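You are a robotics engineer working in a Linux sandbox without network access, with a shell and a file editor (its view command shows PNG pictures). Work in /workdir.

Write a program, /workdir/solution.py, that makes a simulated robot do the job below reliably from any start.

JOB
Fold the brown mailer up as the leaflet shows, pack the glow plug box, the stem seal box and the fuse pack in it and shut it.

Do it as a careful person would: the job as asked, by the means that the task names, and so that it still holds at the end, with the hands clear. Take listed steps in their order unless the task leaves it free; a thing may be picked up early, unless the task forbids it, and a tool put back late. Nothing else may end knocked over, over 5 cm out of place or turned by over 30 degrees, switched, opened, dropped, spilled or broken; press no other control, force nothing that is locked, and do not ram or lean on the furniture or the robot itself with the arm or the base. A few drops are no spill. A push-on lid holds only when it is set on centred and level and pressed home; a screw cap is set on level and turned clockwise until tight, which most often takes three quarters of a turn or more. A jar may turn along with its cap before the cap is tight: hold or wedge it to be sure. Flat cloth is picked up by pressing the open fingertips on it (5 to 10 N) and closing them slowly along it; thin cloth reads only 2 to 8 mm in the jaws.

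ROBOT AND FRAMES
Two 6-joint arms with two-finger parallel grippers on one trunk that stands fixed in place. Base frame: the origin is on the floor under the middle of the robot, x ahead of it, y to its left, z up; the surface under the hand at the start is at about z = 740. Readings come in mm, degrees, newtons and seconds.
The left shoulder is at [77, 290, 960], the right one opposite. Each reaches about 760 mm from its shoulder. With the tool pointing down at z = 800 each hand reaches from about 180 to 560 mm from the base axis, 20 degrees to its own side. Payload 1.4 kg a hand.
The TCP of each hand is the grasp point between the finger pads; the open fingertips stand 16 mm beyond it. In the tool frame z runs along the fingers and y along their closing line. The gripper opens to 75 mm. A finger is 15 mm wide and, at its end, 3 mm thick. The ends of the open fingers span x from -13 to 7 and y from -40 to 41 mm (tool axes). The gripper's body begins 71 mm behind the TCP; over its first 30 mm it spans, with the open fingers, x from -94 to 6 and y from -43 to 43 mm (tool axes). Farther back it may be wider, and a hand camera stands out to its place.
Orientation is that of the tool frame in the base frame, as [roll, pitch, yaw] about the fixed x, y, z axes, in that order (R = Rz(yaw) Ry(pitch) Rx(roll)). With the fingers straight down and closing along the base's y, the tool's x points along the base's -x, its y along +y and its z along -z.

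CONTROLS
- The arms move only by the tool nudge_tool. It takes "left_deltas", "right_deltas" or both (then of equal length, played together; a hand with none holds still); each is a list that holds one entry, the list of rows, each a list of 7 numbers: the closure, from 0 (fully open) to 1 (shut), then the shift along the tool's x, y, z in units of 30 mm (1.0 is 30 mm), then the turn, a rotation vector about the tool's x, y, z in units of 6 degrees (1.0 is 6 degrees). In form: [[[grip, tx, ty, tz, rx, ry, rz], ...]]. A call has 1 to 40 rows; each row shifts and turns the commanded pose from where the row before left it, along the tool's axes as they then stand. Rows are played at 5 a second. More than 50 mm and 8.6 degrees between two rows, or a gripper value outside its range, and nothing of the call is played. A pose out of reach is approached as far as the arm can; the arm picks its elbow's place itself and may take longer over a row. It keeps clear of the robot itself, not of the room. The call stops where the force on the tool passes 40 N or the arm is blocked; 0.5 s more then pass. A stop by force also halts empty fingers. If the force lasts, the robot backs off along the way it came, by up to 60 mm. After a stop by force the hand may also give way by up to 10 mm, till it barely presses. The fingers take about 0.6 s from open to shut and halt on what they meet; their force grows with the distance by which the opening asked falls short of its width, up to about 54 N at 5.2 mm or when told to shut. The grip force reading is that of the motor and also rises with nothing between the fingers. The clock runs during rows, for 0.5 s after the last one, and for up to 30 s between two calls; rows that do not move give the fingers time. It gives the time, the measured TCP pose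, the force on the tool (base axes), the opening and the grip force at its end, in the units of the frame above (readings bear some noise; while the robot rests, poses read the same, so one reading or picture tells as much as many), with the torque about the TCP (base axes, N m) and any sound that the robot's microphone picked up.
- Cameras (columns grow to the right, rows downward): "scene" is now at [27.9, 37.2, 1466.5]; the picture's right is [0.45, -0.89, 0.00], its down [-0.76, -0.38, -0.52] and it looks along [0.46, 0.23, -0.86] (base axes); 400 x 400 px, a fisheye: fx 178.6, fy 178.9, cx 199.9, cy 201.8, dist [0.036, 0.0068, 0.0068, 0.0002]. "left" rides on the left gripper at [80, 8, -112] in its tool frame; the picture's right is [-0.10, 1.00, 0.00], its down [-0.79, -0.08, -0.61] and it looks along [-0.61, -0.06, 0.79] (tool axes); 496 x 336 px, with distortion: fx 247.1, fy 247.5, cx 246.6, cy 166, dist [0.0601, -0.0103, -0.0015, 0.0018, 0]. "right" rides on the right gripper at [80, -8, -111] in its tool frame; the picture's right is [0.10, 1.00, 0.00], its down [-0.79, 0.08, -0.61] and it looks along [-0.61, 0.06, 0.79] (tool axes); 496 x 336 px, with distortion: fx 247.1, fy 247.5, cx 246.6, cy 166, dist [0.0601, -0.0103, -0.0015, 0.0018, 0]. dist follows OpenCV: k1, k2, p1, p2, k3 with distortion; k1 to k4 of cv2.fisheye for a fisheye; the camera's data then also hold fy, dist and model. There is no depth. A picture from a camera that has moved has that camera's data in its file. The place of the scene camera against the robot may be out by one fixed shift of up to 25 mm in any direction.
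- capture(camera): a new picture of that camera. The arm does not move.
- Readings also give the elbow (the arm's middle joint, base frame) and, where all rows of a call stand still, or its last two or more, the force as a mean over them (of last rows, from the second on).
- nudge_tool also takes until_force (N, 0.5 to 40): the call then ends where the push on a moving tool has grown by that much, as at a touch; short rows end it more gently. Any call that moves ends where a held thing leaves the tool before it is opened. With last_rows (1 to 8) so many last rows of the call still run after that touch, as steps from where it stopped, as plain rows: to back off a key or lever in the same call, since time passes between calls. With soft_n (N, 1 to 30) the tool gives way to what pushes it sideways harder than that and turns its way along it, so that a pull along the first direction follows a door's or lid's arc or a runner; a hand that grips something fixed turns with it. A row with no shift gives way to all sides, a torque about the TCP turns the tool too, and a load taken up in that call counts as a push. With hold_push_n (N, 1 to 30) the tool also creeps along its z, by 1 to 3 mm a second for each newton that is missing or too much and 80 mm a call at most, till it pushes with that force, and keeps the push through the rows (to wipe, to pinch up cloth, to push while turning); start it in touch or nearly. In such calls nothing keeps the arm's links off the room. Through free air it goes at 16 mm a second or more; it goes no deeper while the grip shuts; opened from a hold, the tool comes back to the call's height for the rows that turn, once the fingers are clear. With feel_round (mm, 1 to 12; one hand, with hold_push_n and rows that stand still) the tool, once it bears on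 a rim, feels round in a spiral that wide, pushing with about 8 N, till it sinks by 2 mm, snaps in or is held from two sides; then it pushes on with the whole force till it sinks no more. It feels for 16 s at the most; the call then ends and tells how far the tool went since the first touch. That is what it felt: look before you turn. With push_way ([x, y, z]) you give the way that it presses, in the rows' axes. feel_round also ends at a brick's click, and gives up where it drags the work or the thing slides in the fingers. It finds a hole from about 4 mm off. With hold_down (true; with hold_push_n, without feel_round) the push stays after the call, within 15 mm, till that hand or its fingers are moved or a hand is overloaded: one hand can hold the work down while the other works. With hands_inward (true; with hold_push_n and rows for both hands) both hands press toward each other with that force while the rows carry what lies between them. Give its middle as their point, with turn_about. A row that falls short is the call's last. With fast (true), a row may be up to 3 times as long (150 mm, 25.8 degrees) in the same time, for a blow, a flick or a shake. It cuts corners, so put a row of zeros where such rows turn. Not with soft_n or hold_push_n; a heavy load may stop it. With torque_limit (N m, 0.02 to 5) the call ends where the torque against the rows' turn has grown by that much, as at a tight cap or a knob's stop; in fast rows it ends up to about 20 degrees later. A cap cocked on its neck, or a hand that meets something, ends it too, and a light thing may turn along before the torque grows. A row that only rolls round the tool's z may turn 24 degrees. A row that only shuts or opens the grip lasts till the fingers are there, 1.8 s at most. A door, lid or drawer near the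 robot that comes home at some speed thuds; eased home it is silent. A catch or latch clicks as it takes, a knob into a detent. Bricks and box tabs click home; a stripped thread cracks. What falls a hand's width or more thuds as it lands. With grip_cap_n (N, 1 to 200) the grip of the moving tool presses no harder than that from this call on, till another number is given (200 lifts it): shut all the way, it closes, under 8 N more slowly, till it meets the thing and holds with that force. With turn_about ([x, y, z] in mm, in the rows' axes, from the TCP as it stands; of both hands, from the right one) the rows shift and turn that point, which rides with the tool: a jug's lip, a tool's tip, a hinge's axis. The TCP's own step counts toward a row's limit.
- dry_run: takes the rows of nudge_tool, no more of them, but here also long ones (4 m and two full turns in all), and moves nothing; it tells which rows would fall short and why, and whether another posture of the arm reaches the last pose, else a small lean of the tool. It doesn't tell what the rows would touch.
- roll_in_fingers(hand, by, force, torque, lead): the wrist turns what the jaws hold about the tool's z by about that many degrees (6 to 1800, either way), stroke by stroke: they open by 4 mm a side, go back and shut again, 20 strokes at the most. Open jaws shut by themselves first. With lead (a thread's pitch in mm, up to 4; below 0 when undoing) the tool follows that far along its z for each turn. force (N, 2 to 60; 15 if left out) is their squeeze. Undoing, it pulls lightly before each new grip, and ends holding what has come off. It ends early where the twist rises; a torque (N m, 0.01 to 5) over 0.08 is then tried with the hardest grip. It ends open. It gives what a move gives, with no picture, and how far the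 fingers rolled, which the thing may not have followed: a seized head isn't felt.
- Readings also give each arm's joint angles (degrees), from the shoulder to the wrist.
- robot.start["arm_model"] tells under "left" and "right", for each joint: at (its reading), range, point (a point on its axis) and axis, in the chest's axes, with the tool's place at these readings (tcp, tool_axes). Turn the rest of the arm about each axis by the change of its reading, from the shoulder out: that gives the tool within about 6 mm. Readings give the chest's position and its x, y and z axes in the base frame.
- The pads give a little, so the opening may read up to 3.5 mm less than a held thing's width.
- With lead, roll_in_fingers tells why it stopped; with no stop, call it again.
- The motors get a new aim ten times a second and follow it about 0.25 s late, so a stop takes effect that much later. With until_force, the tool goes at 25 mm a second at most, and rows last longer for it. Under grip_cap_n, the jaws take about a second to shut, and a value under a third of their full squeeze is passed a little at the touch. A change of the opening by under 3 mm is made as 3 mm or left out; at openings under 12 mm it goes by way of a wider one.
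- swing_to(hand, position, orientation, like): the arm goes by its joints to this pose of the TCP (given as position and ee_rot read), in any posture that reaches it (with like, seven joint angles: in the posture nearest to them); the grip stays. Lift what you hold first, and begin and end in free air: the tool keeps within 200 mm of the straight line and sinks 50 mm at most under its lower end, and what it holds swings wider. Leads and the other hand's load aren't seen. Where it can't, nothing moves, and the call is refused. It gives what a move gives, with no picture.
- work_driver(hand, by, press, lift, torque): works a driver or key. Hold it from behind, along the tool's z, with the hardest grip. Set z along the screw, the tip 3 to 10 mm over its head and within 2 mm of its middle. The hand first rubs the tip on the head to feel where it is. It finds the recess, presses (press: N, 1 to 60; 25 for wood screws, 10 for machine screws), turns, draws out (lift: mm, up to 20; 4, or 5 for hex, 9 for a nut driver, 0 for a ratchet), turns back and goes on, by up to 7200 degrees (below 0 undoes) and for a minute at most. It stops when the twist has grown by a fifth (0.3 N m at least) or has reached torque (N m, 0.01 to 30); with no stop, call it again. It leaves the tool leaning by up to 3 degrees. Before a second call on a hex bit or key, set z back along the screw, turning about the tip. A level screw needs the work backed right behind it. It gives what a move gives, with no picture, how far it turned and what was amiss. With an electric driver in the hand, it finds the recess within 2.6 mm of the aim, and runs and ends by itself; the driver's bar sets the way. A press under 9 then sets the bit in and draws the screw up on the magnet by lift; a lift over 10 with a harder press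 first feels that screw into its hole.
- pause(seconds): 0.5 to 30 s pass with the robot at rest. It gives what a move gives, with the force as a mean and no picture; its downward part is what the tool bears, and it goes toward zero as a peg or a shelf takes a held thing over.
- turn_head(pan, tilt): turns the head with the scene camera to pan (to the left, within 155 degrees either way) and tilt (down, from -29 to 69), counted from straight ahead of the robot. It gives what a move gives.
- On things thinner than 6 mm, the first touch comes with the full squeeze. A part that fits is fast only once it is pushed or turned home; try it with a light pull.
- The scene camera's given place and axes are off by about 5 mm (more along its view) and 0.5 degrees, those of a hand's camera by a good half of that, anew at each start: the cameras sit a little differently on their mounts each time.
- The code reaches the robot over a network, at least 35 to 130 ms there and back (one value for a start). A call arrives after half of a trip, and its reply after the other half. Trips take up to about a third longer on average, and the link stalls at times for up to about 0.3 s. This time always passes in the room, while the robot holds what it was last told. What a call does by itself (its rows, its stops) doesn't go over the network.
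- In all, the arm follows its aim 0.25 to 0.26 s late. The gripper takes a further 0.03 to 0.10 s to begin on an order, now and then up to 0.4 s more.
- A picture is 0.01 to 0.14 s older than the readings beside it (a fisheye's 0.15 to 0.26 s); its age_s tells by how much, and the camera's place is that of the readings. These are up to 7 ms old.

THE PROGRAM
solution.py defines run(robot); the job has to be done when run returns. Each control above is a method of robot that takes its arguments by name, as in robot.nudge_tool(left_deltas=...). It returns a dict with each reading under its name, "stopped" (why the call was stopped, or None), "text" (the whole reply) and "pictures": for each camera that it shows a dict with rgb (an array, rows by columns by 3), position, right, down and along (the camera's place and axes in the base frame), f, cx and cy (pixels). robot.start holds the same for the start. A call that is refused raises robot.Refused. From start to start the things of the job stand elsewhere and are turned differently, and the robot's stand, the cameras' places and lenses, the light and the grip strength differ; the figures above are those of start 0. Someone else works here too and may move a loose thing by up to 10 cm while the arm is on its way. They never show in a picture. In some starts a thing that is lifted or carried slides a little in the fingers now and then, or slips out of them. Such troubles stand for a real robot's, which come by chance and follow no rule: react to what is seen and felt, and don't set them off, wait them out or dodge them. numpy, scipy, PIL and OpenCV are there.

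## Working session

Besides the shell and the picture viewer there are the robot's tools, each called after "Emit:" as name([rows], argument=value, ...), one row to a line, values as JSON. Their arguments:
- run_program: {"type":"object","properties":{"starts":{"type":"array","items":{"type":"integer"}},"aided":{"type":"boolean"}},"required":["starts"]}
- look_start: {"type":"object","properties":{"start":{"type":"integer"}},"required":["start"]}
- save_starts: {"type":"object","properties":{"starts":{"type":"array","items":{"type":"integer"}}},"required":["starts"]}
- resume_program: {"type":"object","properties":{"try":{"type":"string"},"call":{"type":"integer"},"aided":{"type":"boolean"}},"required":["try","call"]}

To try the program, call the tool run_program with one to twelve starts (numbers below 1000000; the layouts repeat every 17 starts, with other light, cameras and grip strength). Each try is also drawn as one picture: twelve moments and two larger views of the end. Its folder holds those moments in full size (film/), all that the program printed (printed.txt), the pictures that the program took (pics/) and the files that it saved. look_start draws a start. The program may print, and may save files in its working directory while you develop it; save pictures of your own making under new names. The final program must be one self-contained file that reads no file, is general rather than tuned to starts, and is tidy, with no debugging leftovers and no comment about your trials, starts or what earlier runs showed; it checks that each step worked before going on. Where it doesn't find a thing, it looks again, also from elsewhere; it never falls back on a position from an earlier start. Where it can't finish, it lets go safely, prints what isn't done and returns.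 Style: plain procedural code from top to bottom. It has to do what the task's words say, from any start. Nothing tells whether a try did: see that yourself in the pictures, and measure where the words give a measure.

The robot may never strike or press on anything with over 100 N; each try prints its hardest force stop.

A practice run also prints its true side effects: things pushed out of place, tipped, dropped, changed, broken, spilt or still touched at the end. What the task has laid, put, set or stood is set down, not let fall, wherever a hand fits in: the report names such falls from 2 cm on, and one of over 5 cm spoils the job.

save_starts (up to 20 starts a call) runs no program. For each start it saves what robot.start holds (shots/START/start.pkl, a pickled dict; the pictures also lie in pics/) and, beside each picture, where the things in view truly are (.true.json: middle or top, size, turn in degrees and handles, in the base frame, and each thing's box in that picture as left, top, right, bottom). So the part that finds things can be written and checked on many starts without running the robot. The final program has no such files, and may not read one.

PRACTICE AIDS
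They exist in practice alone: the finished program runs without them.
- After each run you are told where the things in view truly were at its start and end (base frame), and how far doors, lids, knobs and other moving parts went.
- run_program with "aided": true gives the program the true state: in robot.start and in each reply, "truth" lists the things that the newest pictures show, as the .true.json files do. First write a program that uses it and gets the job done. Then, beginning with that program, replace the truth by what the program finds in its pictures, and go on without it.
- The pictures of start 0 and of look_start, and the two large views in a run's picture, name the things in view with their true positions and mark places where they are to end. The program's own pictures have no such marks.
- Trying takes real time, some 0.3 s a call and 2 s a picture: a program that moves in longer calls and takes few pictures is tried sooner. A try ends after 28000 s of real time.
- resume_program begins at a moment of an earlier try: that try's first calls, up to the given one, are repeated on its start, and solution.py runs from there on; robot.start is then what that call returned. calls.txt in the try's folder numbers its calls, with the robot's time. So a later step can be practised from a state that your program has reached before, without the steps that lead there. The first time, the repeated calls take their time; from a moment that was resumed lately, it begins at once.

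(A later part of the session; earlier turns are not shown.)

```bash
cd /workdir; cat src/30_steps.py src/35_carry.py src/37_room.py
```

```text
# ---------------------------------------------------------------- getting ready

WORKPLACE = vec(356, 0, -103)


def in_room(tip, tool, opening):
    """A waypoint given in the robot's base frame."""
    return vec(*tip), tool, opening, np.zeros(3)


def parked(side):
    return in_room((230, 480 * side * -1, 960), aim(-Z, (1, -0.6 * side, 0)), 75)


def search(find, what):
    """Look with the head camera, if need be from several sides, till a thing is found."""
    for pan, tilt in [(0, 60), (0, 66), (30, 56), (-30, 56)]:
        if pan or tilt != 60:
            now["reading"] = now["robot"].turn_head(pan=pan, tilt=tilt)
        found = find(take_view(0))
        if pan or tilt != 60:
            now["reading"] = now["robot"].turn_head(pan=0, tilt=60)
        if found is not None:
            return found
    raise GiveUp(f"the {what} is not to be seen")


def begin(robot):
    now.update(robot=robot, reading=robot.start, arm_model=robot.start["arm_model"],
               chest=vec(*robot.start["chest position"]), calibration=np.zeros(48), doubt=FIRST_DOUBT,
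               box=WORKPLACE.copy(), folds={}, goal={}, command={}, clicks=0)
    for side in HANDS:
        take_stock(side)
    now["reading"] = robot.turn_head(pan=0, tilt=60)
    move({side: parked(side) for side in HANDS}, step=45, rest=2)
    now["box"] = search(find_blank, "flat mailer")


def survey_views(side):
    """Pictures of the blank from one hand in many postures."""
    views, flip = [], vec(1, -side, 1)
    for tip, pointing, slant in [
        ((330, 220, 120), (0, 0, -1), (1, -0.8, 0)),
        ((480, 190, 80), (0, 0, -1), (0, -1, 0)),
        ((540, 150, 130), (0.4, -0.6, -0.6), (-0.3, -1, 0)),
        ((430, 170, 100), (0, -0.7, -0.7), (1, 0, 0)),
        ((330, 130, 100), (0.3, -0.7, -0.6), (1, 0.3, 0)),
        ((300, 100, 70), (0, 0, -1), (1, 0, 0)),
        ((350, 20, 90), (0, -0.2, -1), (0.3, -1, 0)),
        ((430, 20, 70), (0.4, -0.1, -1), (1, 0, 0)),
    ]:
        move({side: in_room(flip * tip + TABLE * Z, aim(flip * pointing, flip * slant), 75)}, step=40, rest=2)
        views.append(take_view(side))
    move({side: parked(side)}, step=45)
    return views


def survey():
    """Calibrate arms and cameras on the flat blank, which has to lie still meanwhile."""
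    for _ in range(3):
        views = [locate({})]
        first = now["box"].copy()
        for side in HANDS:
            views += survey_views(side)
        locate({})
        if np.abs(now["box"] - first).max() < 3:
            return calibrate(views)
    raise GiveUp("the flat mailer does not lie still")


# ---------------------------------------------------------------- carrying cartons

GENTLE = 11.0
# Each carton's place in the box frame (X, Y, turn), the level that it rests on and the tilt of the hand.
BERTHS = {"stem seal box": ((-32, 0, 90), 3, 30), "fuse pack": ((36, 0, 90), 3, 30), "glow plug box": ((0, -6, 0), 20, 15)}


def where_is(name):
    return search(lambda view: find_carton(view, name), name)


def hand_for(place):
    return -1 if place[1] > 0 else 1


def at_carton(place, grip, height, opening, back=0.0):
    """A waypoint with the fingers astride a carton. A grip is a tilt and a lean of the hand."""
    tilt, lean = grip
    heading = rot(place[2] * Z)
    tool = heading @ rot(lean * X) @ rot(-tilt * Y) @ aim(-Z, X)
    return in_room(vec(place[0], place[1], TABLE + height) + heading @ (4 * X) - back * tool[:, 2], tool, opening)


def grip_room(side, place, grip):
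    return min(joint_room(side, at_carton(place, grip, height, 0, back)) for height, back in [(5, 0), (15, 70), (110, 40)])


def handier_way(side, place, grip):
    """A carton's place, counted half a turn round if the hand reaches it more easily so."""
    return max((place, place + 180 * Z), key=lambda way: grip_room(side, way, grip))


def holds(side, name):
    return abs(opening_of(side) - CARTONS[name][1]) < 5


def pick_up(side, name, place, grip):
    """Look at a carton from close by, take it by its long sides and lift it. Tells whether it is held."""
    travel({side: at_carton(place, grip, 110, 75, 40)})
    move({side: at_carton(place, grip, 15, 75, 70)}, step=20, rest=2)
    place, explained, covered = fit_carton(take_view(side), name, place, (-10, 0, 10))
    note("carton", name, place, round(explained, 2), round(covered, 2), (truth(name) or {}).get("centre"), (truth(name) or {}).get("yaw"))  #dev
    if explained > 0.15 and covered > 0.8:
        width, slope = CARTONS[name][1], abs(sin(grip[1]))
        move({side: [at_carton(place, grip, 40, 75, 10), at_carton(place, grip, 15 + 38 * slope, 75)]}, step=12, rest=1)
        bear_down(side, 8, 24)
        level = tip_of(side)[2] - 38 * slope
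        if level < 11:
            move({side: at_carton(place, grip, level + 2.5 + width / 2 * slope, width + 10)}, rest=2)
            set_jaws(side, 0, 6, grip_cap_n=GENTLE)
            move({side: shifted(side, 14 * Z)}, step=7, rest=1)
            note("held", opening_of(side), level)  #dev
            if holds(side, name):
                return True
            move({side: shifted(side, -14 * Z)}, step=7)
            set_jaws(side, 75, grip_cap_n=200)
    move({side: shifted(side, 70 * Z)}, step=20)
    return False


def set_down(side, name, place, grip, level, way):
    """Carry the held carton along waypoints to a place and set it down. Tells whether it was held till then."""
    for waypoint in way:
        if holds(side, name):
            move({side: waypoint}, step=20, turn=6, rest=1)
    held = holds(side, name)
    if held:
        move({side: at_carton(place, grip, level + 18, 0)}, step=12, rest=1)
        bear_down(side, 8, 26)
        note("set", tip_of(side), opening_of(side), truth(name))  #dev
    set_jaws(side, CARTONS[name][1] + 10, 4, grip_cap_n=200)
    move({side: shifted(side, (115 - tip_of(side)[2]) * Z)}, step=20)
    return held


def turning_way(side, place, grip, height):
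    """Waypoints that take the held carton level to a place, turning it the way that the wrist allows."""
    tip, tool, _, _ = now["goal"][side]
    last_tip, last_tool, _, _ = at_carton(place, grip, height, 0)
    turn = turn_of(last_tool @ tool.T)[2]
    ways = [[in_room((*(tip + share * (last_tip - tip))[:2], last_tip[2]), rot(share * whole * Z) @ tool, 0)
             for share in (0, 0.25, 0.5, 0.75, 1)] for whole in (turn, turn - np.copysign(360, turn))]
    return max(ways, key=lambda way: min(joint_room(side, waypoint) for waypoint in way))


# ---------------------------------------------------------------- making room and placing the blank

# The strips of the table over which the mailer and the hands pass low: least x, greatest x, half width.
BUSY = [(230, 560, 280), (340, 430, 375), (230, 700, 185)]


def bare_table(view, cartons):
    """The cells of the table on which nothing stands but the blank and the cartons."""
    warm, purple, light = (on_table(view, channel) for channel in colours(view["picture"]))
    blank = footprint(BLANK, now["box"])
    known = grown(blank, 20) | grown(np.any([carton_cells(*carton) for carton in cartons.items()], 0), 32)
    ring = grown(known, 30) & ~known & (GROUND[..., 0] > 300)
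    tint = np.hypot(warm - np.median(warm[ring]), purple - np.median(purple[ring]))
    slope = np.hypot(*np.gradient(cv2.GaussianBlur(np.log(light + 1), (0, 0), 1)))
    smooth = grown(grown(known | (slope < 0.035) & (tint < 0.06), -40), 40)
    patches = cv2.connectedComponents(np.uint8(smooth))[1]
    return patches == np.median(patches[blank])


def plan_route(bare):
    """Places and turns that lead the blank to the workplace, clear of what stands on the table."""
    x, y = GROUND[..., 0], GROUND[..., 1]
    blocked = ~bare & ((x > 330) | (np.abs(y) > 400)) | (x < 150)
    coarse, turns = np.s_[84:140:5, 100:251:5], WORKPLACE[2] + np.arange(0, 360, 10)
    places = GROUND[coarse][..., :2]
    aside = np.linalg.norm(places - WORKPLACE[:2], axis=-1)
    tolls = np.dstack([1 + aside / 300 + 3000 * share_under(blocked, BLANK, turn, 20)[coarse] for turn in turns])
    costs = np.full(tolls.shape, np.inf)
    costs[(*np.unravel_index(aside.argmin(), aside.shape), 0)] = 0
    for _ in range(80):
        costs = np.minimum(costs, minimum_filter(costs, 3, mode=["nearest", "nearest", "wrap"]) + tolls)

    def cost(cell):
        inside = 0 <= cell[0] < costs.shape[0] and 0 <= cell[1] < costs.shape[1]
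        return costs[cell[0], cell[1], cell[2] % len(turns)] if inside else np.inf

    cell = np.int32(np.round(np.r_[np.clip((now["box"][:2] - places[0, 0]) / 20, 0, vec(*aside.shape) - 1),
                                   (now["box"][2] - turns[0]) / 10]))
    cells = [cell]
    while cost(cells[-1]) > 0:
        cells.append(min((cells[-1] + way - 1 for way in np.ndindex(3, 3, 3)), key=cost))
    route = np.array(cells) * (20, 20, 10) + (*places[0, 0], turns[0])
    whole_turns = route[-1, 2] - WORKPLACE[2]
    now["box"][2] -= whole_turns
    return route - whole_turns * Z


def free_spots(name, side, cartons, forbidden):
    """Places on a hand's side where a carton has room round it for the fingers, the handiest first."""
    length, width, _ = CARTONS[name]
    others = np.any([carton_cells(*carton) for carton in cartons.items() if carton[0] != name], 0)
    spots = []
    for turn in (0, -30, 30, -60, 60, 90):
        free = share_under(forbidden, [oblong(length, width)], turn, 12) < 0.002
        free &= share_under(others, [oblong(length + 50, 150)], turn) < 0.002
        free &= (-side * GROUND[..., 1] > 0) & (np.abs(GROUND[..., 1]) < 480) & (GROUND[..., 0] > 280)
        spots += [vec(x, y, turn) for x, y, _ in GROUND[::5, ::5][free[::5, ::5]]]
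    return sorted(spots, key=lambda spot: np.hypot(spot[0] - 470, 1.5 * (abs(spot[1]) - 380)) + abs(spot[2]))


def park(name, cartons, forbidden):
    """Carry a carton to a free spot from which it can be packed. Tells whether there was such a spot."""
    place, side = cartons[name], hand_for(cartons[name])
    rooms = {(tilt, lean): grip_room(side, handier_way(side, place, (tilt, lean)), (tilt, lean))
             for tilt in (-12, 0, 15, 30, 45, 55) for lean in (0, -6, 6, -11, 11)}
    grips = sorted((grip for grip in rooms if rooms[grip] > 3),
                   key=lambda grip: abs(grip[1]) / 2 + abs(grip[0] - 25) / 15 - min(rooms[grip], 16))
    spots = free_spots(name, side, cartons, forbidden)[:200]
    for grip in grips[:3]:
        for spot in spots:
            if grip_room(side, spot, grip) > 10 and grip_room(side, spot, (BERTHS[name][2], 0)) > 14:
                note("park", name, place, spot, grip, round(rooms[grip]))  #dev
                if pick_up(side, name, handier_way(side, place, grip), grip):
                    set_down(side, name, spot, grip, 0, turning_way(side, spot, grip, 45))
                travel({side: parked(side)})
                return True
    return False


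def make_room():
    """Move the cartons that lie in the way or awkward to reach. Returns the blank's route to the workplace."""
    for _ in range(9):
        cartons = {name: where_is(name) for name in CARTONS}
        bare = bare_table(locate({}), cartons)
        route = plan_route(bare)
        busy = grown(np.any([footprint(BLANK, place) for place in [now["box"], *route]], 0), 12)
        for nearest, farthest, half_width in BUSY:
            busy |= (GROUND[..., 0] > nearest) & (GROUND[..., 0] < farthest) & (np.abs(GROUND[..., 1]) < half_width)
        DEV["plan"] = cartons, bare, route, busy  #dev
        for name, place in sorted(cartons.items(), key=lambda carton: -abs(carton[1][1])):
            side, grip = hand_for(place), (BERTHS[name][2], 0)
            awkward = grip_room(side, handier_way(side, place, grip), grip) < 9
            if (awkward or (busy & carton_cells(name, place)).sum() > 3) and park(name, cartons, busy | ~bare):
                break
        else:
            return route
    raise GiveUp("the cartons could not be moved out of the way")


def drag_spots(middle):
    """For each hand a point in the box frame at which to press on the mailer."""
    if now["folds"]:
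        return {side: vec(side * 215, 0, 3) for side in HANDS}
    cells, spots = GROUND[grown(footprint(BLANK, middle), -24)], {}
    for side in HANDS:
        nearest = cells[np.linalg.norm((cells[:, :2] - (385, 0.7 * middle[1] - side * 125)) * (1, 2), axis=1).argmin()]
        spots[side] = vec(*(nearest - middle)[:2], 3) @ rot(middle[2] * Z)
    return spots


def drag_stroke(target):
    """Press a fingertip of each hand on the mailer and slide it to another place and turn."""
    first = now["box"].copy()
    spots = drag_spots((first + target) / 2)

    def pressed(side, box, height, push):
        tip = vec(box[0], box[1], TABLE + height) + rot(box[2] * Z) @ spots[side]
        pointing = (np.interp(tip[0], (400, 520), (0.1, 0.45)), np.interp(side * tip[1], (-50, 100), (0.15, 0.4)) * side, -1)
        return tip, aim(pointing, X), 0, vec(*push)

    move({side: [pressed(side, first, 60, (0, 0, 0)), pressed(side, first, 10, (0, 0, 0))] for side in HANDS}, step=40)
    move({side: pressed(side, first, 0, (0, 0, -10)) for side in HANDS}, step=4, rest=1)
    stations = np.linspace(first, target, 6)
    paths = {side: [] for side in HANDS}
    for side in HANDS:
        for a, b in zip(stations, stations[1:]):
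            way = pressed(side, b, 0, Z)[0] - pressed(side, a, 0, Z)[0]
            paths[side].append(pressed(side, b, 0, 4.5 * way / (np.linalg.norm(way) + 0.1) - 10 * Z))
    move(paths, step=10, rest=1)
    move({side: [pressed(side, target, 0, (0, 0, -3)), pressed(side, target, 60, (0, 0, 0)), parked(side)]
          for side in HANDS}, step=40, rest=2)
    now["box"] = target.copy()
    locate({})


def slide_mailer(route):
    """Drag the mailer along places and turns, stroke by stroke, till it is at the last of them."""
    def strokes_to(place):
        miss = place - now["box"]
        return max(np.hypot(*miss[:2]) / 115, abs(miss[2]) / 33, 1e-6)

    for _ in range(16):
        miss = route[-1] - now["box"]
        if np.hypot(*miss[:2]) < 12 and abs(miss[2]) < 3:
            return
        while len(route) > 1 and strokes_to(route[1]) <= max(1, strokes_to(route[0])):
            route = route[1:]
        drag_stroke(now["box"] + (route[0] - now["box"]) / max(1, strokes_to(route[0])))
    raise GiveUp("the mailer could not be slid to where the hands can fold it")
```

```bash
cd /workdir; cat src/40_walls.py src/50_sides.py
```

```text
# ---------------------------------------------------------------- front and back wall

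FRONT_AT_REST = 74


def finger(point, toward, tool, opening, push=(0, 0, 0)):
    """A waypoint that puts one finger's tip at a point: the finger that lies toward a direction."""
    across = tool[:, 1] * np.sign(tool[:, 1] @ toward)
    return pose(point - across * opening / 2, tool, opening, push)


def leaning(side, lean, slant=Y):
    """Tool axes for fingers that point down and by so many degrees inward from their own side."""
    return aim((-side * sin(lean), 0, -cos(lean)), slant)


def backed_off(side, distance, opening=None):
    """The hand's last waypoint, drawn back along the fingers."""
    tip, tool, last_opening, _ = now["goal"][side]
    return tip - distance * tool[:, 2], tool, last_opening if opening is None else opening, np.zeros(3)


def peel_ear(side, y, lean):
    """Lift a flat ear by friction on its edge while the other hand holds the blank. Tells whether it came up."""
    out, length, opening, tool = side * X, 57, 30, leaning(side, lean)
    edge, spot, holder = vec(side * 157, y, 0), vec(-side * 10, y, 0), leaning(-side, 20)
    move({side: finger(edge + 8 * out + 45 * Z, out, tool, opening), -side: pose(spot + 45 * Z, holder, 0)})
    move({side: finger(edge + 8 * out + 5 * Z, out, tool, opening), -side: pose(spot + 8 * Z, holder, 0)},
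         step=15, rest=1)
    move({side: finger(edge + 8 * out, out, tool, opening), -side: pose(spot + 3 * Z, holder, 0, 3 * out - 17 * Z)},
         step=3, rest=1)
    bear_down(side, 9, 12)
    outer_finger = np.sign(tool[:, 1] @ out) * opening / 2 * Y
    edge[2] = tip_of(side, outer_finger)[2]
    move({side: [finger(edge + 8 * out, out, tool, opening, -3 * Z),
                 finger(edge, out, tool, opening, -10 * out - 3.5 * Z)]}, step=2, rest=1)
    note("edge", edge, tip_of(side, outer_finger))  #dev
    hinge = vec(tip_of(side, outer_finger)[0], y, edge[2]) - length * out
    sweep = [hinge + length * (out * cos(angle) + Z * sin(angle)) for angle in range(0, 49, 4)]
    move({side: [finger(point, out, tool, opening, -10 * out) for point in sweep]}, step=4, rest=2)
    borne = lag_of(side) @ out < 12
    move({side: [finger(sweep[-1] + 4 * out + 4 * Z, out, tool, opening),
                 finger(sweep[-1] + 35 * out + 10 * Z, out, tool, opening)]}, step=8)
    return borne


def ear_grip(side, wall, wall_angle, ear_angle, skew, slant, radius=30):
    """Fingertip place and tool axes for pinching an ear, at these angles of the wall and the ear."""
    way = 1 if wall == "back" else -1
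    axes, shift = panel_frames({wall: wall_angle, (wall + " ear", side): ear_angle})[wall + " ear", side]
    tool = aim(axes @ (-side * cos(skew), -way * sin(skew), 0), axes @ Y * way * slant)
    return axes @ (side * (99.8 + radius), way * 112, 1.5) + shift, tool


def pinch_lifted_ear(side, wall, skew, slant):
    """Slide one finger under an ear that stands ajar and pinch it."""
    out, opening = side * X, 24
    tip, tool = ear_grip(side, wall, 0, 45, skew, slant)
    under = tool[:, 1] * np.sign(tool[:, 1] @ out)
    move({side: [finger(vec(side * 175, tip[1], 30), out, tool, opening),
                 finger(vec(side * 166, tip[1], 7), out, tool, opening)]}, step=15, turn=6)
    move({side: [finger(vec(side * 140, tip[1], 8), out, tool, opening), pose(tip - 7 * under, tool, opening),
                 pose(tip - 3 * under, tool, 12), pose(tip, tool, 0)]}, step=6, rest=4)
    return has_card(side)


def swing_wall(side, wall, stations, skew, slant, radius=30):
    """Turn a wall by its pinched ear. Each station gives the wall's angle, the ear's and the mailer's place."""
    path = []
    for a, b in zip(stations, stations[1:]):
        for wall_angle, ear_angle, *place in np.linspace(a, b, 5)[1:]:
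            now["box"] = vec(*place)
            path.append(pose(*ear_grip(side, wall, wall_angle, ear_angle, skew, slant, radius), 0))
    move({side: path}, step=12, turn=4, rest=2)
    now["folds"].update({wall: wall_angle - 6, (wall + " ear", side): ear_angle})


def withdraw(side, by):
    """Move a hand clear of the mailer, then to its parking place."""
    move({side: shifted(side, by)}, step=20)
    travel({side: parked(side)})


def let_go(side):
    move({side: backed_off(side, 0, 36)}, rest=3)
    move({side: shifted(side, (side * 60, 0, 10))}, step=20)
    withdraw(side, (side * 40, -30, 50))


def take_flat_ear(wall, place, skew, slant):
    """Slide the mailer to a place, peel a wall's right ear off the table and pinch it."""
    for lean in (10, 13, 8, 11, 15):
        slide_mailer([place])
        if peel_ear(1, 97 if wall == "back" else -97, lean) and pinch_lifted_ear(1, wall, skew, slant):
            withdraw(-1, (-45, 0, 70))
            return
        note("RETRY peel")  #dev
        set_jaws(1, 30)
        withdraw(1, (50, 0, 40))
        withdraw(-1, (-45, 0, 70))
        locate({})
    raise GiveUp(f"the {wall} wall could not be lifted")


def hand_over_back_wall():
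    """Take the half raised back wall by its left ear too, and let go of the right one."""
    for _ in range(3):
        measure([take_view(0)], {"back": 10, ("back ear", 1): 10})
        tip, tool = ear_grip(-1, "back", now["folds"]["back"], 0, 52, -1, 24)
        travel({-1: pose(tip + vec(-90, 0, 40), tool, 40)})
        measure([take_view(0), take_view(-1)], {"back": 5, ("back ear", 1): 5}, (5, 5, 2), (12, 8, 5, 4, 3))
        tip, tool = ear_grip(-1, "back", now["folds"]["back"], 0, 52, -1, 24)
        move({-1: [pose(tip - 55 * X, tool, 40), pose(tip, tool, 40)]}, step=12, rest=1)
        set_jaws(-1, 0, 4)
        if has_card(-1):
            set_jaws(1, 36)
            move({1: backed_off(1, 60)}, step=20)
            travel({1: parked(1)})
            return
        note("RETRY handover")  #dev
        let_go(-1)
    raise GiveUp("the back wall could not be handed over")


def fold_back_wall():
    """Raise the back wall and hold it overbent for a while, so that it stays nearly upright."""
    take_flat_ear("back", WORKPLACE, 21, 1)
    first, middle, last = now["box"].copy(), vec(370, 0, -87), vec(400, 0, -86)
    swing_wall(1, "back", [(0, 45, *first), (40, 42, *(first + middle) / 2), (78, 38, *middle)], 21, 1)
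    hand_over_back_wall()
    first = now["box"].copy()
    swing_wall(-1, "back", [(now["folds"]["back"], 0, *first), (105, 0, *(first + last) / 2), (136, 0, *last)], 52, -1, 24)
    wait(20)
    swing_wall(-1, "back", [(136, 0, *last), (105, 0, *last), (82, 0, *last)], 52, -1, 24)
    let_go(-1)
    locate({"back": 10, ("back ear", 1): 15})


def fold_front_wall():
    """Raise the front wall in the same way."""
    take_flat_ear("front", vec(470, 0, -79), 39, -1)
    first, last = now["box"].copy(), vec(385, 0, -90)
    swing_wall(1, "front", [(0, 45, *first), (30, 36, *first), (65, 14, *(first + last) / 2), (100, 0, *last),
                            (131, -6, *last)], 39, -1)
    wait(20)
    swing_wall(1, "front", [(131, -6, *last), (105, 0, *last), (80, 3, *last)], 39, -1)
    let_go(1)
    now["folds"]["front"] = FRONT_AT_REST
    locate({"back": 5})


# ---------------------------------------------------------------- ears and side walls

def front_grip(side, angle, along, lean, clear=0.0):
    """Fingertip place and tool axes for pinching the front wall's top edge on one side of its middle."""
    axes, shift = panel_frames({"front": angle})["front"]
    tool = aim(axes @ (-side * sin(lean), cos(lean), 0), -side * X)
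    return axes @ (side * along, -114, 1.5) + shift - clear * tool[:, 2], tool


def release_front(side):
    move({side: backed_off(side, 0, 46)}, rest=3)
    move({side: backed_off(side, 50)}, step=15)
    withdraw(side, (side * 60, 0, 60))
    if ("inner", 1) not in now["folds"]:
        now["folds"]["front"] = FRONT_AT_REST


def hold_front(side, along=70, lean=28):
    """Pinch the front wall and set it upright. That holds the whole mailer."""
    for off in (0, -12, 10):
        angle = now["folds"]["front"] + off
        tip, tool = front_grip(side, angle, along, lean, 45)
        travel({side: pose(tip + vec(side * 80, 0, 70), tool, 50)})
        move({side: [pose(tip, tool, 50), pose(*front_grip(side, angle, along, lean), 50)]}, step=12, rest=1)
        set_jaws(side, 0, 4)
        if has_card(side):
            move({side: pose(*front_grip(side, 90, along, lean), 0)}, turn=4, rest=1)
            now["folds"]["front"] = 88
            return
        note("RETRY hold")  #dev
        release_front(side)
        locate({"back": 5})
    raise GiveUp("the front wall could not be held")


def ear_pusher(side, wall, angle, wall_angle):
    """A waypoint with the shut fingers against the outside of an ear that stands at this angle."""
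    way = 1 if wall == "back" else -1
    tip = on_panel((wall + " ear", side), (side * 145, way * 91.5, -4.5), {wall: wall_angle, (wall + " ear", side): angle})
    if wall == "front":
        return pose(tip, leaning(side, 36, -side * X), 0)
    swing = np.interp(angle, (20, 90, 150), (0, 30, 46))
    tail = cos(swing) * side * X - sin(swing) * Y
    return pose(tip, aim(-sin(47) * tail - cos(47) * Z, cos(swing) * Y + sin(swing) * side * X), 0)


def fold_ear(side, wall):
    """Sweep an ear inward, far enough that it springs back to square."""
    upright = now["folds"][wall]
    start = ear_pusher(side, wall, -24 if wall == "front" else -34, upright)
    travel({side: beside(start, (side * 110, 0, 70))})
    move({side: [beside(start, (side * 45, 0, 10)), start]}, step=20)
    move({side: [ear_pusher(side, wall, angle, upright) for angle in range(-10, 100, 12)]}, step=6, rest=1)
    yielded = upright if wall == "front" else upright - 8
    move({side: [ear_pusher(side, wall, angle, yielded) for angle in range(114, 175, 12)]}, step=6, rest=3)
    move({side: [ear_pusher(side, wall, angle, upright) for angle in range(150, 50, -15)]}, step=10)
    now["folds"][wall + " ear", side] = 84
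    withdraw(side, (side * 80, 0, 50))


def side_tool(side, lean):
    """Tool axes that shut across a side wall, lean out to that side, and keep clear of the lid."""
    axes = rot(-side * lean * -Y) @ rot(22 * X)
    return aim(axes @ -Z, axes @ Y)


def inner_wall_point(side, outer, curl, depth=44):
    """A point on the outside of the inner side wall, when the side is raised and curled so far."""
    return on_panel(("inner", side), (side * (183 + depth), -8, 0),
                    {("outer", side): outer, ("top", side): curl / 2, ("inner", side): curl / 2})


def scoop_side(side):
    """Tilt the mailer by the held front wall and get a finger under the side that hangs free."""
    low, held = side_tool(side, 58), now["goal"][-side]
    tilted = held[0] + 15 * Z, rot(box_frame()[1] @ (-5 * side * Y)) @ held[1], *held[2:]
    travel({side: pose((side * 290, -8, 90), low, 0)})
    move({side: pose((side * 275, -8, 16), low, 0), -side: tilted}, step=20, rest=2)
    move({side: pose((side * 225, -8, 16), low, 0)}, step=12)
    move({side: pose(inner_wall_point(side, 15, 10), low, 0), -side: held}, step=8)


def raise_side(side):
    """Bend a side up to the ears, so that it stays half raised."""
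    path = [pose(inner_wall_point(side, outer, 10), side_tool(side, lean), 0)
            for outer, lean in [(30, 58), (45, 56), (60, 54), (75, 52), (90, 52)]]
    move({side: path + path[-2::-1]}, step=10)
    now["folds"]["outer", side] = 45
    move({side: shifted(side, (side * 50, 0, 0))}, step=20)
    withdraw(side, (side * 20, 0, 70))


def ear_clamp(side, back, height=0.0, push=(0, 0, 0), roll=0.0):
    """A waypoint with the open fingers' slanted sides across the top edges of both ears of a side."""
    tool = rot(-roll * X) @ aim((-side * cos(40), 0, -sin(40)), -Z)
    edge = on_panel(("back ear", side), (side * 123, 130.7, 1.5), {"back": back, ("back ear", side): 88})
    return pose(edge - rot(-roll * X) @ (40 * Y) + height * Z + tool @ (18, 0, 18), tool, 75, push)


def clamp_ears(side):
    """Draw the back wall upright by its ear and keep both walls so by pressing on their ears."""
    back = now["folds"]["back"]
    above = ear_clamp(side, back, 30, roll=4)
    travel({side: beside(above, (side * 90, -20, 50))})
    move({side: [above, ear_clamp(side, back, 8, roll=4)]}, step=15, rest=1)
    move({side: ear_clamp(side, back, 0, (0, -6, -11), 4)}, step=3, rest=1)
    move({side: [ear_clamp(side, angle, 0, (0, -4, -12), 4) for angle in np.linspace(back, 94, 6)]}, step=4, rest=1)
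    wanted, angle = tip_of(side)[1] + 11, 87
    for _ in range(5):
        move({side: ear_clamp(side, angle, 0, -12 * Z, 4)}, step=3, rest=1)
        short = wanted - tip_of(side)[1]
        if short < 1:
            break
        angle -= short / 1.5
    move({side: ear_clamp(side, angle, 0, -12 * Z)}, step=3, rest=1)
    now["folds"]["back"] = 88


def cupped(side, curl, height, push):
    """A waypoint with one fingertip on the curled inner wall and the other against the outer wall."""
    inner, outer = inner_wall_point(side, 90, curl, 42), vec(side * 104.5, -8, height)
    span = inner - outer
    lean = np.degrees(np.arctan2(span[2], abs(span[0])))
    return pose((inner + outer) / 2, side_tool(side, lean), np.linalg.norm(span), -side * push * X)


def roll_side(side):
    """With a finger under a side, raise it, roll its inner half over the ears and press the tabs home."""
    path = [finger(inner_wall_point(side, outer, curl), -side * X, side_tool(side, lean), opening)
            for outer, curl, lean, opening in [(25, 17, 58, 0), (40, 24, 58, 0), (55, 30, 55, 0), (70, 30, 52, 15),
                                               (85, 30, 52, 35), (90, 45, 52, 55)]]
    move({side: path}, step=8, rest=1)
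    path = [cupped(side, curl, height, 2) for curl, height in
            [(60, 55), (75, 52), (90, 50), (105, 47), (120, 43), (135, 38), (150, 33)]]
    move({side: path}, step=4, rest=1)
    now["folds"].update({("outer", side): 90, ("top", side): 90, ("inner", side): 90})


def pinch_under_palm(side, force, opening):
    """With the fingers astride a side, bear on its top and pinch it once."""
    bear_down(side, force)
    set_jaws(side, opening, 4)
    set_jaws(side, 15, 2)


def seat_tabs(side):
    """Squeeze a rolled side flat, bear on its top with the palm and pinch it till its tabs click home."""
    level, palm, middle, heard = side_tool(side, -2), rot(35 * X) @ aim(-Z, Y), side * 99.7, now["clicks"]
    move({side: [pose((side * 86, -8, 26), level, 36), pose((side * 85, -8, 12), level, 39)]}, step=4, rest=1)
    move({side: [pose((side * (105 - opening / 2), -8, 12), level, opening) for opening in (33, 27, 21, 15)]}, step=2)
    move({side: pose((middle, -8, 12), level, 0)}, step=3, rest=4)
    now["box"][:2] += box_frame()[1][:2, 0] * (tip_of(side)[0] - middle)
    move({side: pose((middle, -8, 12), level, 22)}, rest=2)
    move({side: [pose((middle, -4, 24), level, 22), pose((middle, 18, 28), palm, 22), pose((middle, 18, 18), palm, 15)]},
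         step=6, turn=4, rest=1)
    for force, opening in [(force, opening) for force in (9, 13, 9, 17) for opening in (8, 9, 6, 0)]:
        pinch_under_palm(side, force, opening)
        if now["clicks"] > heard:
            break
    for _ in range(2):
        pinch_under_palm(side, 18, 0)
    move({side: pose((middle, 18, 24), palm, 30)}, step=5, rest=1)
    move({side: backed_off(side, 75)}, step=15)
    withdraw(side, (side * 80, 0, 30))
    return now["clicks"] > heard


def fold_ears(side):
    hold_front(-side)
    fold_ear(side, "front")
    measure([take_view(0)], {"back": 10})
    fold_ear(side, "back")


def fold_sides():
    fold_ears(-1)
    release_front(1)
    locate({"back": 10})
    fold_ears(1)
    scoop_side(1)
    raise_side(1)
    release_front(-1)
    locate({"back": 10, ("outer", 1): 10})
    need("ears", Lfe=(75, 105), Lbe=(75, 105), Rfe=(75, 105), Rbe=(75, 105))  #dev
def fold_sides2():  #dev
    hold_front(1, 50, 15)
    clamp_ears(-1)
    release_front(1)
    low = side_tool(1, 58)
    travel({1: pose((290, -8, 90), low, 0)})
    move({1: [pose((280, -8, 28), low, 0), pose((225, -8, 28), low, 0)]}, step=15)
    roll_side(1)
    seat_tabs(1)
    move({-1: shifted(-1, (-12, -8, 24))}, step=10)
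    withdraw(-1, (-80, -15, 40))
    locate({"back": 5})
    need("first side", Ri=(85, 95), Ro=(87, 93))  #dev
def fold_sides3():  #dev
    hold_front(1, 58, 22)
    scoop_side(-1)
    roll_side(-1)
    seat_tabs(-1)
    release_front(1)
    locate({"back": 5})
```

```bash
cd /workdir; cat src/60_pack.py src/70_lid.py src/devhead.py dev/full.py dev/sum.sh dev/lg.sh dev/fake.py
```

```text
# ---------------------------------------------------------------- packing

def berth_of(name, side):
    """A carton's place in the mailer, turned so that the wrist stays on its own side."""
    x, y, turn = BERTHS[name][0]
    origin, axes = box_frame()
    return vec(*(origin + axes @ (x, y, 0))[:2], now["box"][2] + (turn or 90 + 90 * side))


def pack(name):
    _, level, tilt = BERTHS[name]
    for _ in range(5):
        place, grip = where_is(name), (tilt, 0)
        side = hand_for(place)
        berth = berth_of(name, side)
        outside = berth + box_frame()[1] @ (side * 240, -15, 0)
        done = pick_up(side, name, handier_way(side, place, grip), grip)
        if done:
            way = turning_way(side, outside, grip, 45) + [at_carton(stop, grip, 105, 0) for stop in (outside, berth)]
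            done = set_down(side, name, berth, grip, level, way)
            move({side: at_carton(outside, grip, 130, 75)}, step=25)
        travel({side: parked(side)})
        if done:
            return
    raise GiveUp(f"the {name} could not be put in")


# ---------------------------------------------------------------- wings, tuck flap and lid

def lid_tool(side, lid):
    """Tool axes that shut across the lid and reach it from one side and from its free end."""
    axes = panel_frames({**now["folds"], "lid": lid})["lid"][0]
    return aim(axes @ (-side * cos(34), -sin(34), 0), axes @ -Y)


def lid_grip(side, lid, across, opening, clear=0.0):
    """A waypoint with the fingers astride the lid, so far from its middle line."""
    tool = lid_tool(side, lid)
    return pose(on_panel("lid", (side * across, 214, 2), {**now["folds"], "lid": lid}) - clear * tool[:, 2], tool, opening)


def wing_pusher(side, lid, angle, opening=60):
    """A waypoint with the front finger against the outside of a wing that stands at this angle."""
    folds = {**now["folds"], "lid": lid, ("wing", side): angle}
    point = on_panel(("wing", side), (side * 127, 214, -3), folds)
    tool = rot(-side * np.interp(angle, (0, 100), (9, 0)) * Z) @ lid_tool(side, lid)
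    return finger(point, panel_frames(folds)["lid"][0] @ Z, tool, opening)


def pinch_lid(side, lid):
    """Hold the upright lid, and with it the mailer, from over a wing that is still flat."""
    travel({side: lid_grip(side, lid, 170, 50, 60)})
    move({side: [lid_grip(side, lid, 110, 50, 30), lid_grip(side, lid, 76, 50)]}, step=15, rest=1)
    set_jaws(side, 0, 4)
    now["folds"]["lid"] = lid
    return opening_of(side) > 1


def sweep_wing(side, lid, last):
    """From behind a flat wing, sweep it forward and round."""
    start = wing_pusher(side, lid, -32)
    travel({side: beside(start, (side * 90, 0, 40))})
    move({side: start}, step=20)
    move({side: [wing_pusher(side, lid, angle) for angle in np.linspace(-10, last, 10)]}, step=6, rest=1)
    now["folds"]["wing", side] = last


def tuck_pusher(side, lid, tuck, depth=45, clear=0.0):
    """A waypoint with the shut fingers against the outside of the tuck flap."""
    point = on_panel("tuck", (side * 30, 254 + depth, -4 - clear), {**now["folds"], "lid": lid, "tuck": tuck})
    forward = np.interp(lid + tuck, (70, 160), (15, 48))
    return pose(point, aim((-side * 0.5, sin(forward), -cos(forward)), -side * X), 0)


def lid_presser(side, lid, clear=0.0):
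    """A waypoint with the shut fingers on top of the lid, near its front edge."""
    point = on_panel("lid", (side * 15, 232, -3 - clear), {**now["folds"], "lid": lid})
    return pose(point, aim((-side * 0.5, sin(15), -cos(15)), -side * X), 0)


def fold_wings(lead):
    """Fold both wings and bring the lid down till they are between the side walls. One hand keeps hold of it."""
    free, lid = -lead, 7
    now["folds"]["back"] = 90
    pinch_lid(free, lid)
    sweep_wing(lead, lid, 130)
    move({lead: [lid_grip(lead, lid, 63, opening) for opening in (52, 44, 36, 28, 20)]})
    set_jaws(lead, 0, 4)
    now["folds"]["wing", lead] = 178
    set_jaws(free, 50)
    move({free: [lid_grip(free, lid, 110, 50, 30), lid_grip(free, lid, 170, 50, 40)]}, step=15)
    sweep_wing(free, lid, 112)
    lids = np.linspace(lid, 48, 9)
    move({lead: [lid_grip(lead, angle, 63, 0) for angle in lids], free: [wing_pusher(free, angle, 112) for angle in lids]},
         step=6, turn=4, rest=1)
    now["folds"].update({"lid": 48, ("wing", free): 90})
    move({free: shifted(free, (free * 45, 0, 5))}, step=8)
    move({free: shifted(free, (free * 60, 0, 40))}, step=20)


def tuck_in(lead):
    """Bend the tuck flap down and lower the lid till the flap is inside the front wall."""
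    free = -lead
    above = tuck_pusher(free, 48, 0, clear=30)
    travel({free: beside(above, (free * 110, 0, 20))})
    move({free: above}, step=20)
    move({free: [tuck_pusher(free, 48, tuck) for tuck in range(0, 146, 12)]}, step=6, turn=5, rest=1)
    stations = [(52, 146, 47), (56, 146, 47), (60, 144, 47), (64, 140, 46), (68, 134, 43)]
    for station in stations:  #dev
        move({lead: lid_grip(lead, station[0], 63, 0), free: tuck_pusher(free, *station)}, step=4, rest=1)  #dev
    now["folds"].update(lid=68, tuck=104)
    move({free: [tuck_pusher(free, 68, 115, 32), tuck_pusher(free, 68, 100, 22, 15)]}, step=5)


def press_lid(lead):
    """Take the lid over from the hand that leads it and press it home."""
    free = -lead
    move({free: [shifted(free, 55 * Z), lid_presser(free, 68, 20), lid_presser(free, 68, 1)]}, step=10, rest=1)
    mark("tucked")  #dev
    set_jaws(lead, 20)
    move({lead: [lid_grip(lead, 68, 100, 20), lid_grip(lead, 68, 125, 20, 20)]}, step=6, rest=1)
    now["folds"]["wing", lead] = 90
    withdraw(lead, (lead * 60, 0, 40))
    move({free: [lid_presser(free, lid) for lid in range(70, 91, 5)]}, step=4, rest=1)
    bear_down(free, 12, 12)
    set_jaws(free, 0)
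    move({free: shifted(free, 40 * Z)}, step=5, rest=2)
    now["folds"].update(lid=90, tuck=90)
    withdraw(free, (free * 80, 0, 30))
import pickle as _pk, glob as _gl, sys as _sys
np.set_printoptions(precision=1, suppress=True, linewidth=220)
DEV = {"log": None, "views": [], "marks": {}, "truth": {}}
SHORT = {"front wall": "F", "back wall": "B", "lid": "lid", "tuck flap": "tuck"}
for _s in ("left", "right"):
    for _k, _v in {"front ear": "fe", "back ear": "be", "outer wall": "o", "wall top": "t", "inner wall": "i", "lid wing": "w"}.items():
        SHORT[_s + " " + _k] = _s[0].upper() + _v
def note(*a):
    if DEV["log"] is None: DEV["log"] = open("log.txt", "w")
    print(*a, file=DEV["log"], flush=True)
def truth(name, r=None):
    return next((t for t in (r or now["reading"]).get("truth", []) if t["name"] == name), None)
def parts(r=None, changed=False):
    r = r or now["reading"]; m = truth("brown mailer", r); d = {}
    if m: d["box"] = f"({m['centre'][0]:.0f},{m['centre'][1]:.0f},{m['yaw']:.0f}" + (f" z{m['centre'][2]-741:.0f} t{m['tilt']}" if m["tilt"] or m["centre"][2] > 742 else "") + ")"
    d.update({SHORT[t['name'][13:]] + "=": f"{t['now']:.0f}".replace("-0", "0") for t in sorted(r.get("truth", []), key=lambda t: t["name"]) if "now" in t})
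    old = DEV.setdefault("old", {})
    out = " ".join(k + v for k, v in d.items() if (v != old.get(k, "0") if changed else v != "0"))
    old.update(d)
    return out
def report(paths, bad=False):
    r = now["reading"]; f = _sys._getframe(2)
    name = f.f_code.co_name
    extra = [l.replace("the held thing left the tool; the commanded pose is now the measured one", "LEFT")[:150] for l in r["text"].split("\n") if not l.startswith(("t:", "left_", "right_", "chest", "head", "left joints", "right joints"))]
    if name in DEV.get("quiet", ("travel", "withdraw", "bear_down")) and not extra: return
    if name in ("set_jaws", "travel"): name = f.f_back.f_code.co_name
    s = f"{r['t']:.0f} {name[:10]} "
    for side in paths:
        h = HANDS[side]
        s += f"{h[0]}{tip_of(side).round()} e{(tip_of(side) - to_box(now['goal'][side][0])).round()} F{-(r[h + '_contact_force'] @ box_frame()[1]).round()} o{r[h + '_opening']:.0f} "
    note(s, parts(changed=True), *(["!!"] if extra and "heard" not in extra[0] else []), *extra)
    if (truth("brown mailer") or {"tilt": 0})["tilt"] > 25: note("!!! FAILED tipped"); raise GiveUp("tipped")
def keep_view(view, reply):
    DEV["views"].append(dict(view, truth=reply.get("truth"), now={k: _pk.loads(_pk.dumps(v)) for k, v in now.items() if k not in ("robot", "reading")}))
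    _pk.dump(DEV["views"][-1], open(f"view{len(DEV['views']) - 1:03d}.pkl", "wb"))
def _key(r): return (r["t"], *r["left_position"], *r["right_position"])
def mark(name):
    wait(0.5); now["mark"] = name
    DEV["marks"][_key(now["reading"])] = _pk.dumps({k: v for k, v in now.items() if k not in ("robot", "reading")})
    _pk.dump(DEV["marks"], open("marks.pkl", "wb"))
    parts(changed=True); note("=== MARK", name, "t", now["reading"]["t"], " ".join(k + v for k, v in DEV["old"].items() if k == "box" or abs(float(v)) > 3).replace("box(", "("), "own", now["box"].round())
def resumed(robot):
    k = np.array(_key(robot.start))
    M = [(np.abs(np.array(m) - k).sum(), -i, f, m, d) for i, f in enumerate(sorted(_gl.glob("/workdir/runs/*/marks.pkl"))) for m, d in _pk.load(open(f, "rb")).items()]
    best = min(M, key=lambda m: m[:2])
    note("resumed", best[2][14:], round(best[0], 1))
    now["clicks"] = 0
    now.update(_pk.loads(best[4]))
    now["robot"], now["reading"] = robot, robot.start
    return now.get("mark")
def need(name, **ranges):
    take_view(0); mark(name); parts(changed=True)
    for k, (lo, hi) in ranges.items():
        v = DEV.get("old", {}).get(k + "=")
        if v is None or not lo <= float(v) <= hi:
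            note("!!! FAILED", name, k, v); raise GiveUp(name)
STAGES=[("placed",lambda:(survey(),slide_mailer(make_room()),survey()),{}),
 ("back",fold_back_wall,dict(B=(60,100))),("front",fold_front_wall,dict(F=(60,100))),
 ("ears",fold_sides,None),("first side",fold_sides2,None),("sides",fold_sides3,dict(Li=(85,95),Lo=(87,93))),
 ("packed",lambda:[pack(n) for n in BERTHS],{}),("wings",lambda:fold_wings(-1),{}),("shut",lambda:(tuck_in(-1),press_lid(-1)),dict(lid=(86,95)))]
def run(robot):
  try:
    if robot.start["t"]>1: todo=STAGES[[s[0] for s in STAGES].index(resumed(robot))+1:]
    else: begin(robot);todo=STAGES
    for name,do,ranges in todo:
        do()
        if ranges is not None: need(name,**ranges)
        if name==STOP: break
  except GiveUp as e: note("!!! GAVE UP",e);take_view(0)
  robot.turn_head(pan=150,tilt=-25)
#!/bin/bash
n=${1:-$(ls -d /workdir/runs/*/ | sort -V | tail -1 | xargs basename | cut -d_ -f1)}
for d in $(ls -d /workdir/runs/${n}_*/ | sort -V); do s=${d##*start}; s=${s%/}
echo "## $(basename $d) L$((s%17)): $(grep MARK $d/log.txt | sed -E 's/=== MARK (.*) t ([0-9]+).*/\1@\2/' | tail -${2:-1} | tr '\n' ' ') $(grep -c ^park $d/log.txt) parks $(grep -E "RETRY|^moved" $d/log.txt | cut -c1-60| tr '\n' ' ')"
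grep -E '!!' $d/log.txt | sed -E 's/^([0-9]+ [a-z_]+).*!! /\1 /; s/out of reach, approached as far as the arm can//; s/\(1 is at the shoulder\)//' | cut -c1-130 | head -4; grep -E "Error" $d/printed.txt | tail -1
done
#!/bin/bash
# lg.sh RUN_startS from to : log lines between two robot times
awk -v a=$2 -v b=$3 '{if ($1 ~ /^[0-9]+$/) t=$1; if (t>=a && t<=b) print}' /workdir/runs/$1/log.txt | sed -E -e 's/\.0\b//g; s/\. / /g; s/\.\]/]/g; s/  */ /g; s/\[ /[/g; s/ \]/]/g; s/-0\b/0/g; s/np.float64//g' | cut -c1-260
"""fake robot: checks joint margins, table clearance, panel hits and hand gaps of every move"""
from chk import *
import sys,types
CL={}
def _cloud(o,side):
    k=(round(o/3)*3,side)
    if k not in CL: CL[k]=cloud(*k)
    return CL[k]
VERB=dict(all=False)
def _state(side,g,q):
    tip,T,o,_=g;q=arm_angles(side,tip-T@TIP,T,q);c=arm_chain(side,q)
    mg=np.minimum(q-LIM[:,0],LIM[:,1]-q);m=mg.min() if np.linalg.norm(c[0]-tip+T@TIP)<2 else -99
    P,lab=_cloud(o,side);return q,m,int(mg.argmin()),P@T.T+tip,lab
def move(paths,step=30.,turn=7.,rest=0,**k):
    goals=fine_steps(paths,max(step,10),max(turn,5));f=sys._getframe(1)
    if f.f_code.co_name=='travel': f=f.f_back
    M={s:(99,0) for s in paths};Zc={s:999 for s in paths};H={s:{} for s in paths};G=999;XB={s:999 for s in paths}
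    for i in range(len(next(iter(goals.values())))):
        for s in paths:
            q,m,j,P,lab=_state(s,goals[s][i],now['command'][s][2]);now['goal'][s]=goals[s][i];now['command'][s]=(0,0,q);now['P'][s]=P
            M[s]=min(M[s],(round(m),j));far=lab%10>0;Zc[s]=min(Zc[s],round(P[far,2].min()-TABLE))
            near=(np.abs(P[:,1])<440)&(P[:,2]<865)
            if near.any(): XB[s]=min(XB[s],round(P[near,0].min()))
            B=to_box(P)
            for n,(R,t) in panel_frames(now['folds']).items():
                if abs(R[2,2])>.99 and t[2]<1 and now['folds'].get(n,0)==0 and abs(on_panel(n,(*PANELS[n][3][1],0),now['folds'])[2])<5: continue
                Q=(B[far]-t)@R;d=np.hypot(sample(SD[n],Q[:,:2]+500),np.maximum(np.abs(Q[:,2]-1.5)-1.5,0));a=d.argmin()
                nm=(n if isinstance(n,str) else n[0]+'-+'[n[1]>0])
                if d[a]<H[s].get(nm,(7,))[0]: H[s][nm]=(round(float(d[a])),LABEL[lab[far][a]])
        if len(now['P'])==2: G=min(G,round(cKDTree(now['P'][1][::3]).query(now['P'][-1][::3])[0].min()))
    out=''
    for s in paths:
        w=(f" m{M[s][0]}j{M[s][1]}" if M[s][0]<10 else '')+(f" z{Zc[s]}" if Zc[s]<12 else '')+(f" x{XB[s]}" if XB[s]<165 else '')+''.join(f" {n}:{v[0]}{v[1]}" for n,v in H[s].items())
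        if w: out+=' '+HANDS[s][0]+w
    if G<50: out+=f' gap{G}'
    if out or VERB['all']: print(f"{f.f_code.co_name}:{f.f_lineno}",out)
    return True
def tip_of(side,offset=(0,0,0)): g=now['goal'][side];return to_box(g[0]+g[1]@vec(*offset))
def opening_of(side): return 2.
def take_view(s): return None
def measure(*a,**k): return 1.
def mark(n): print('--',n)
def note(*a): pass
def wait(s): pass
def start(box,folds={}):
    now["clicks"]=type("C",(int,),{"__gt__":lambda a,b:True})(1)
    now.update(box=vec(*box),folds=dict(folds),P={})
    for s in HANDS:
        now['goal'][s]=parked(s);g=now['goal'][s];now['command'][s]=(0,0,arm_angles(s,g[0]-g[1]@TIP,g[1]))
def push_of(s): return vec(0,0,-30)
import S as _S
for _n in 'push_of move tip_of opening_of take_view measure mark note wait'.split(): setattr(_S,_n,globals()[_n])

TRAY={"front":89,"back":89}
for _s in (1,-1): TRAY.update({(n,_s):90 for n in("front ear","back ear","outer","top","inner")})
```

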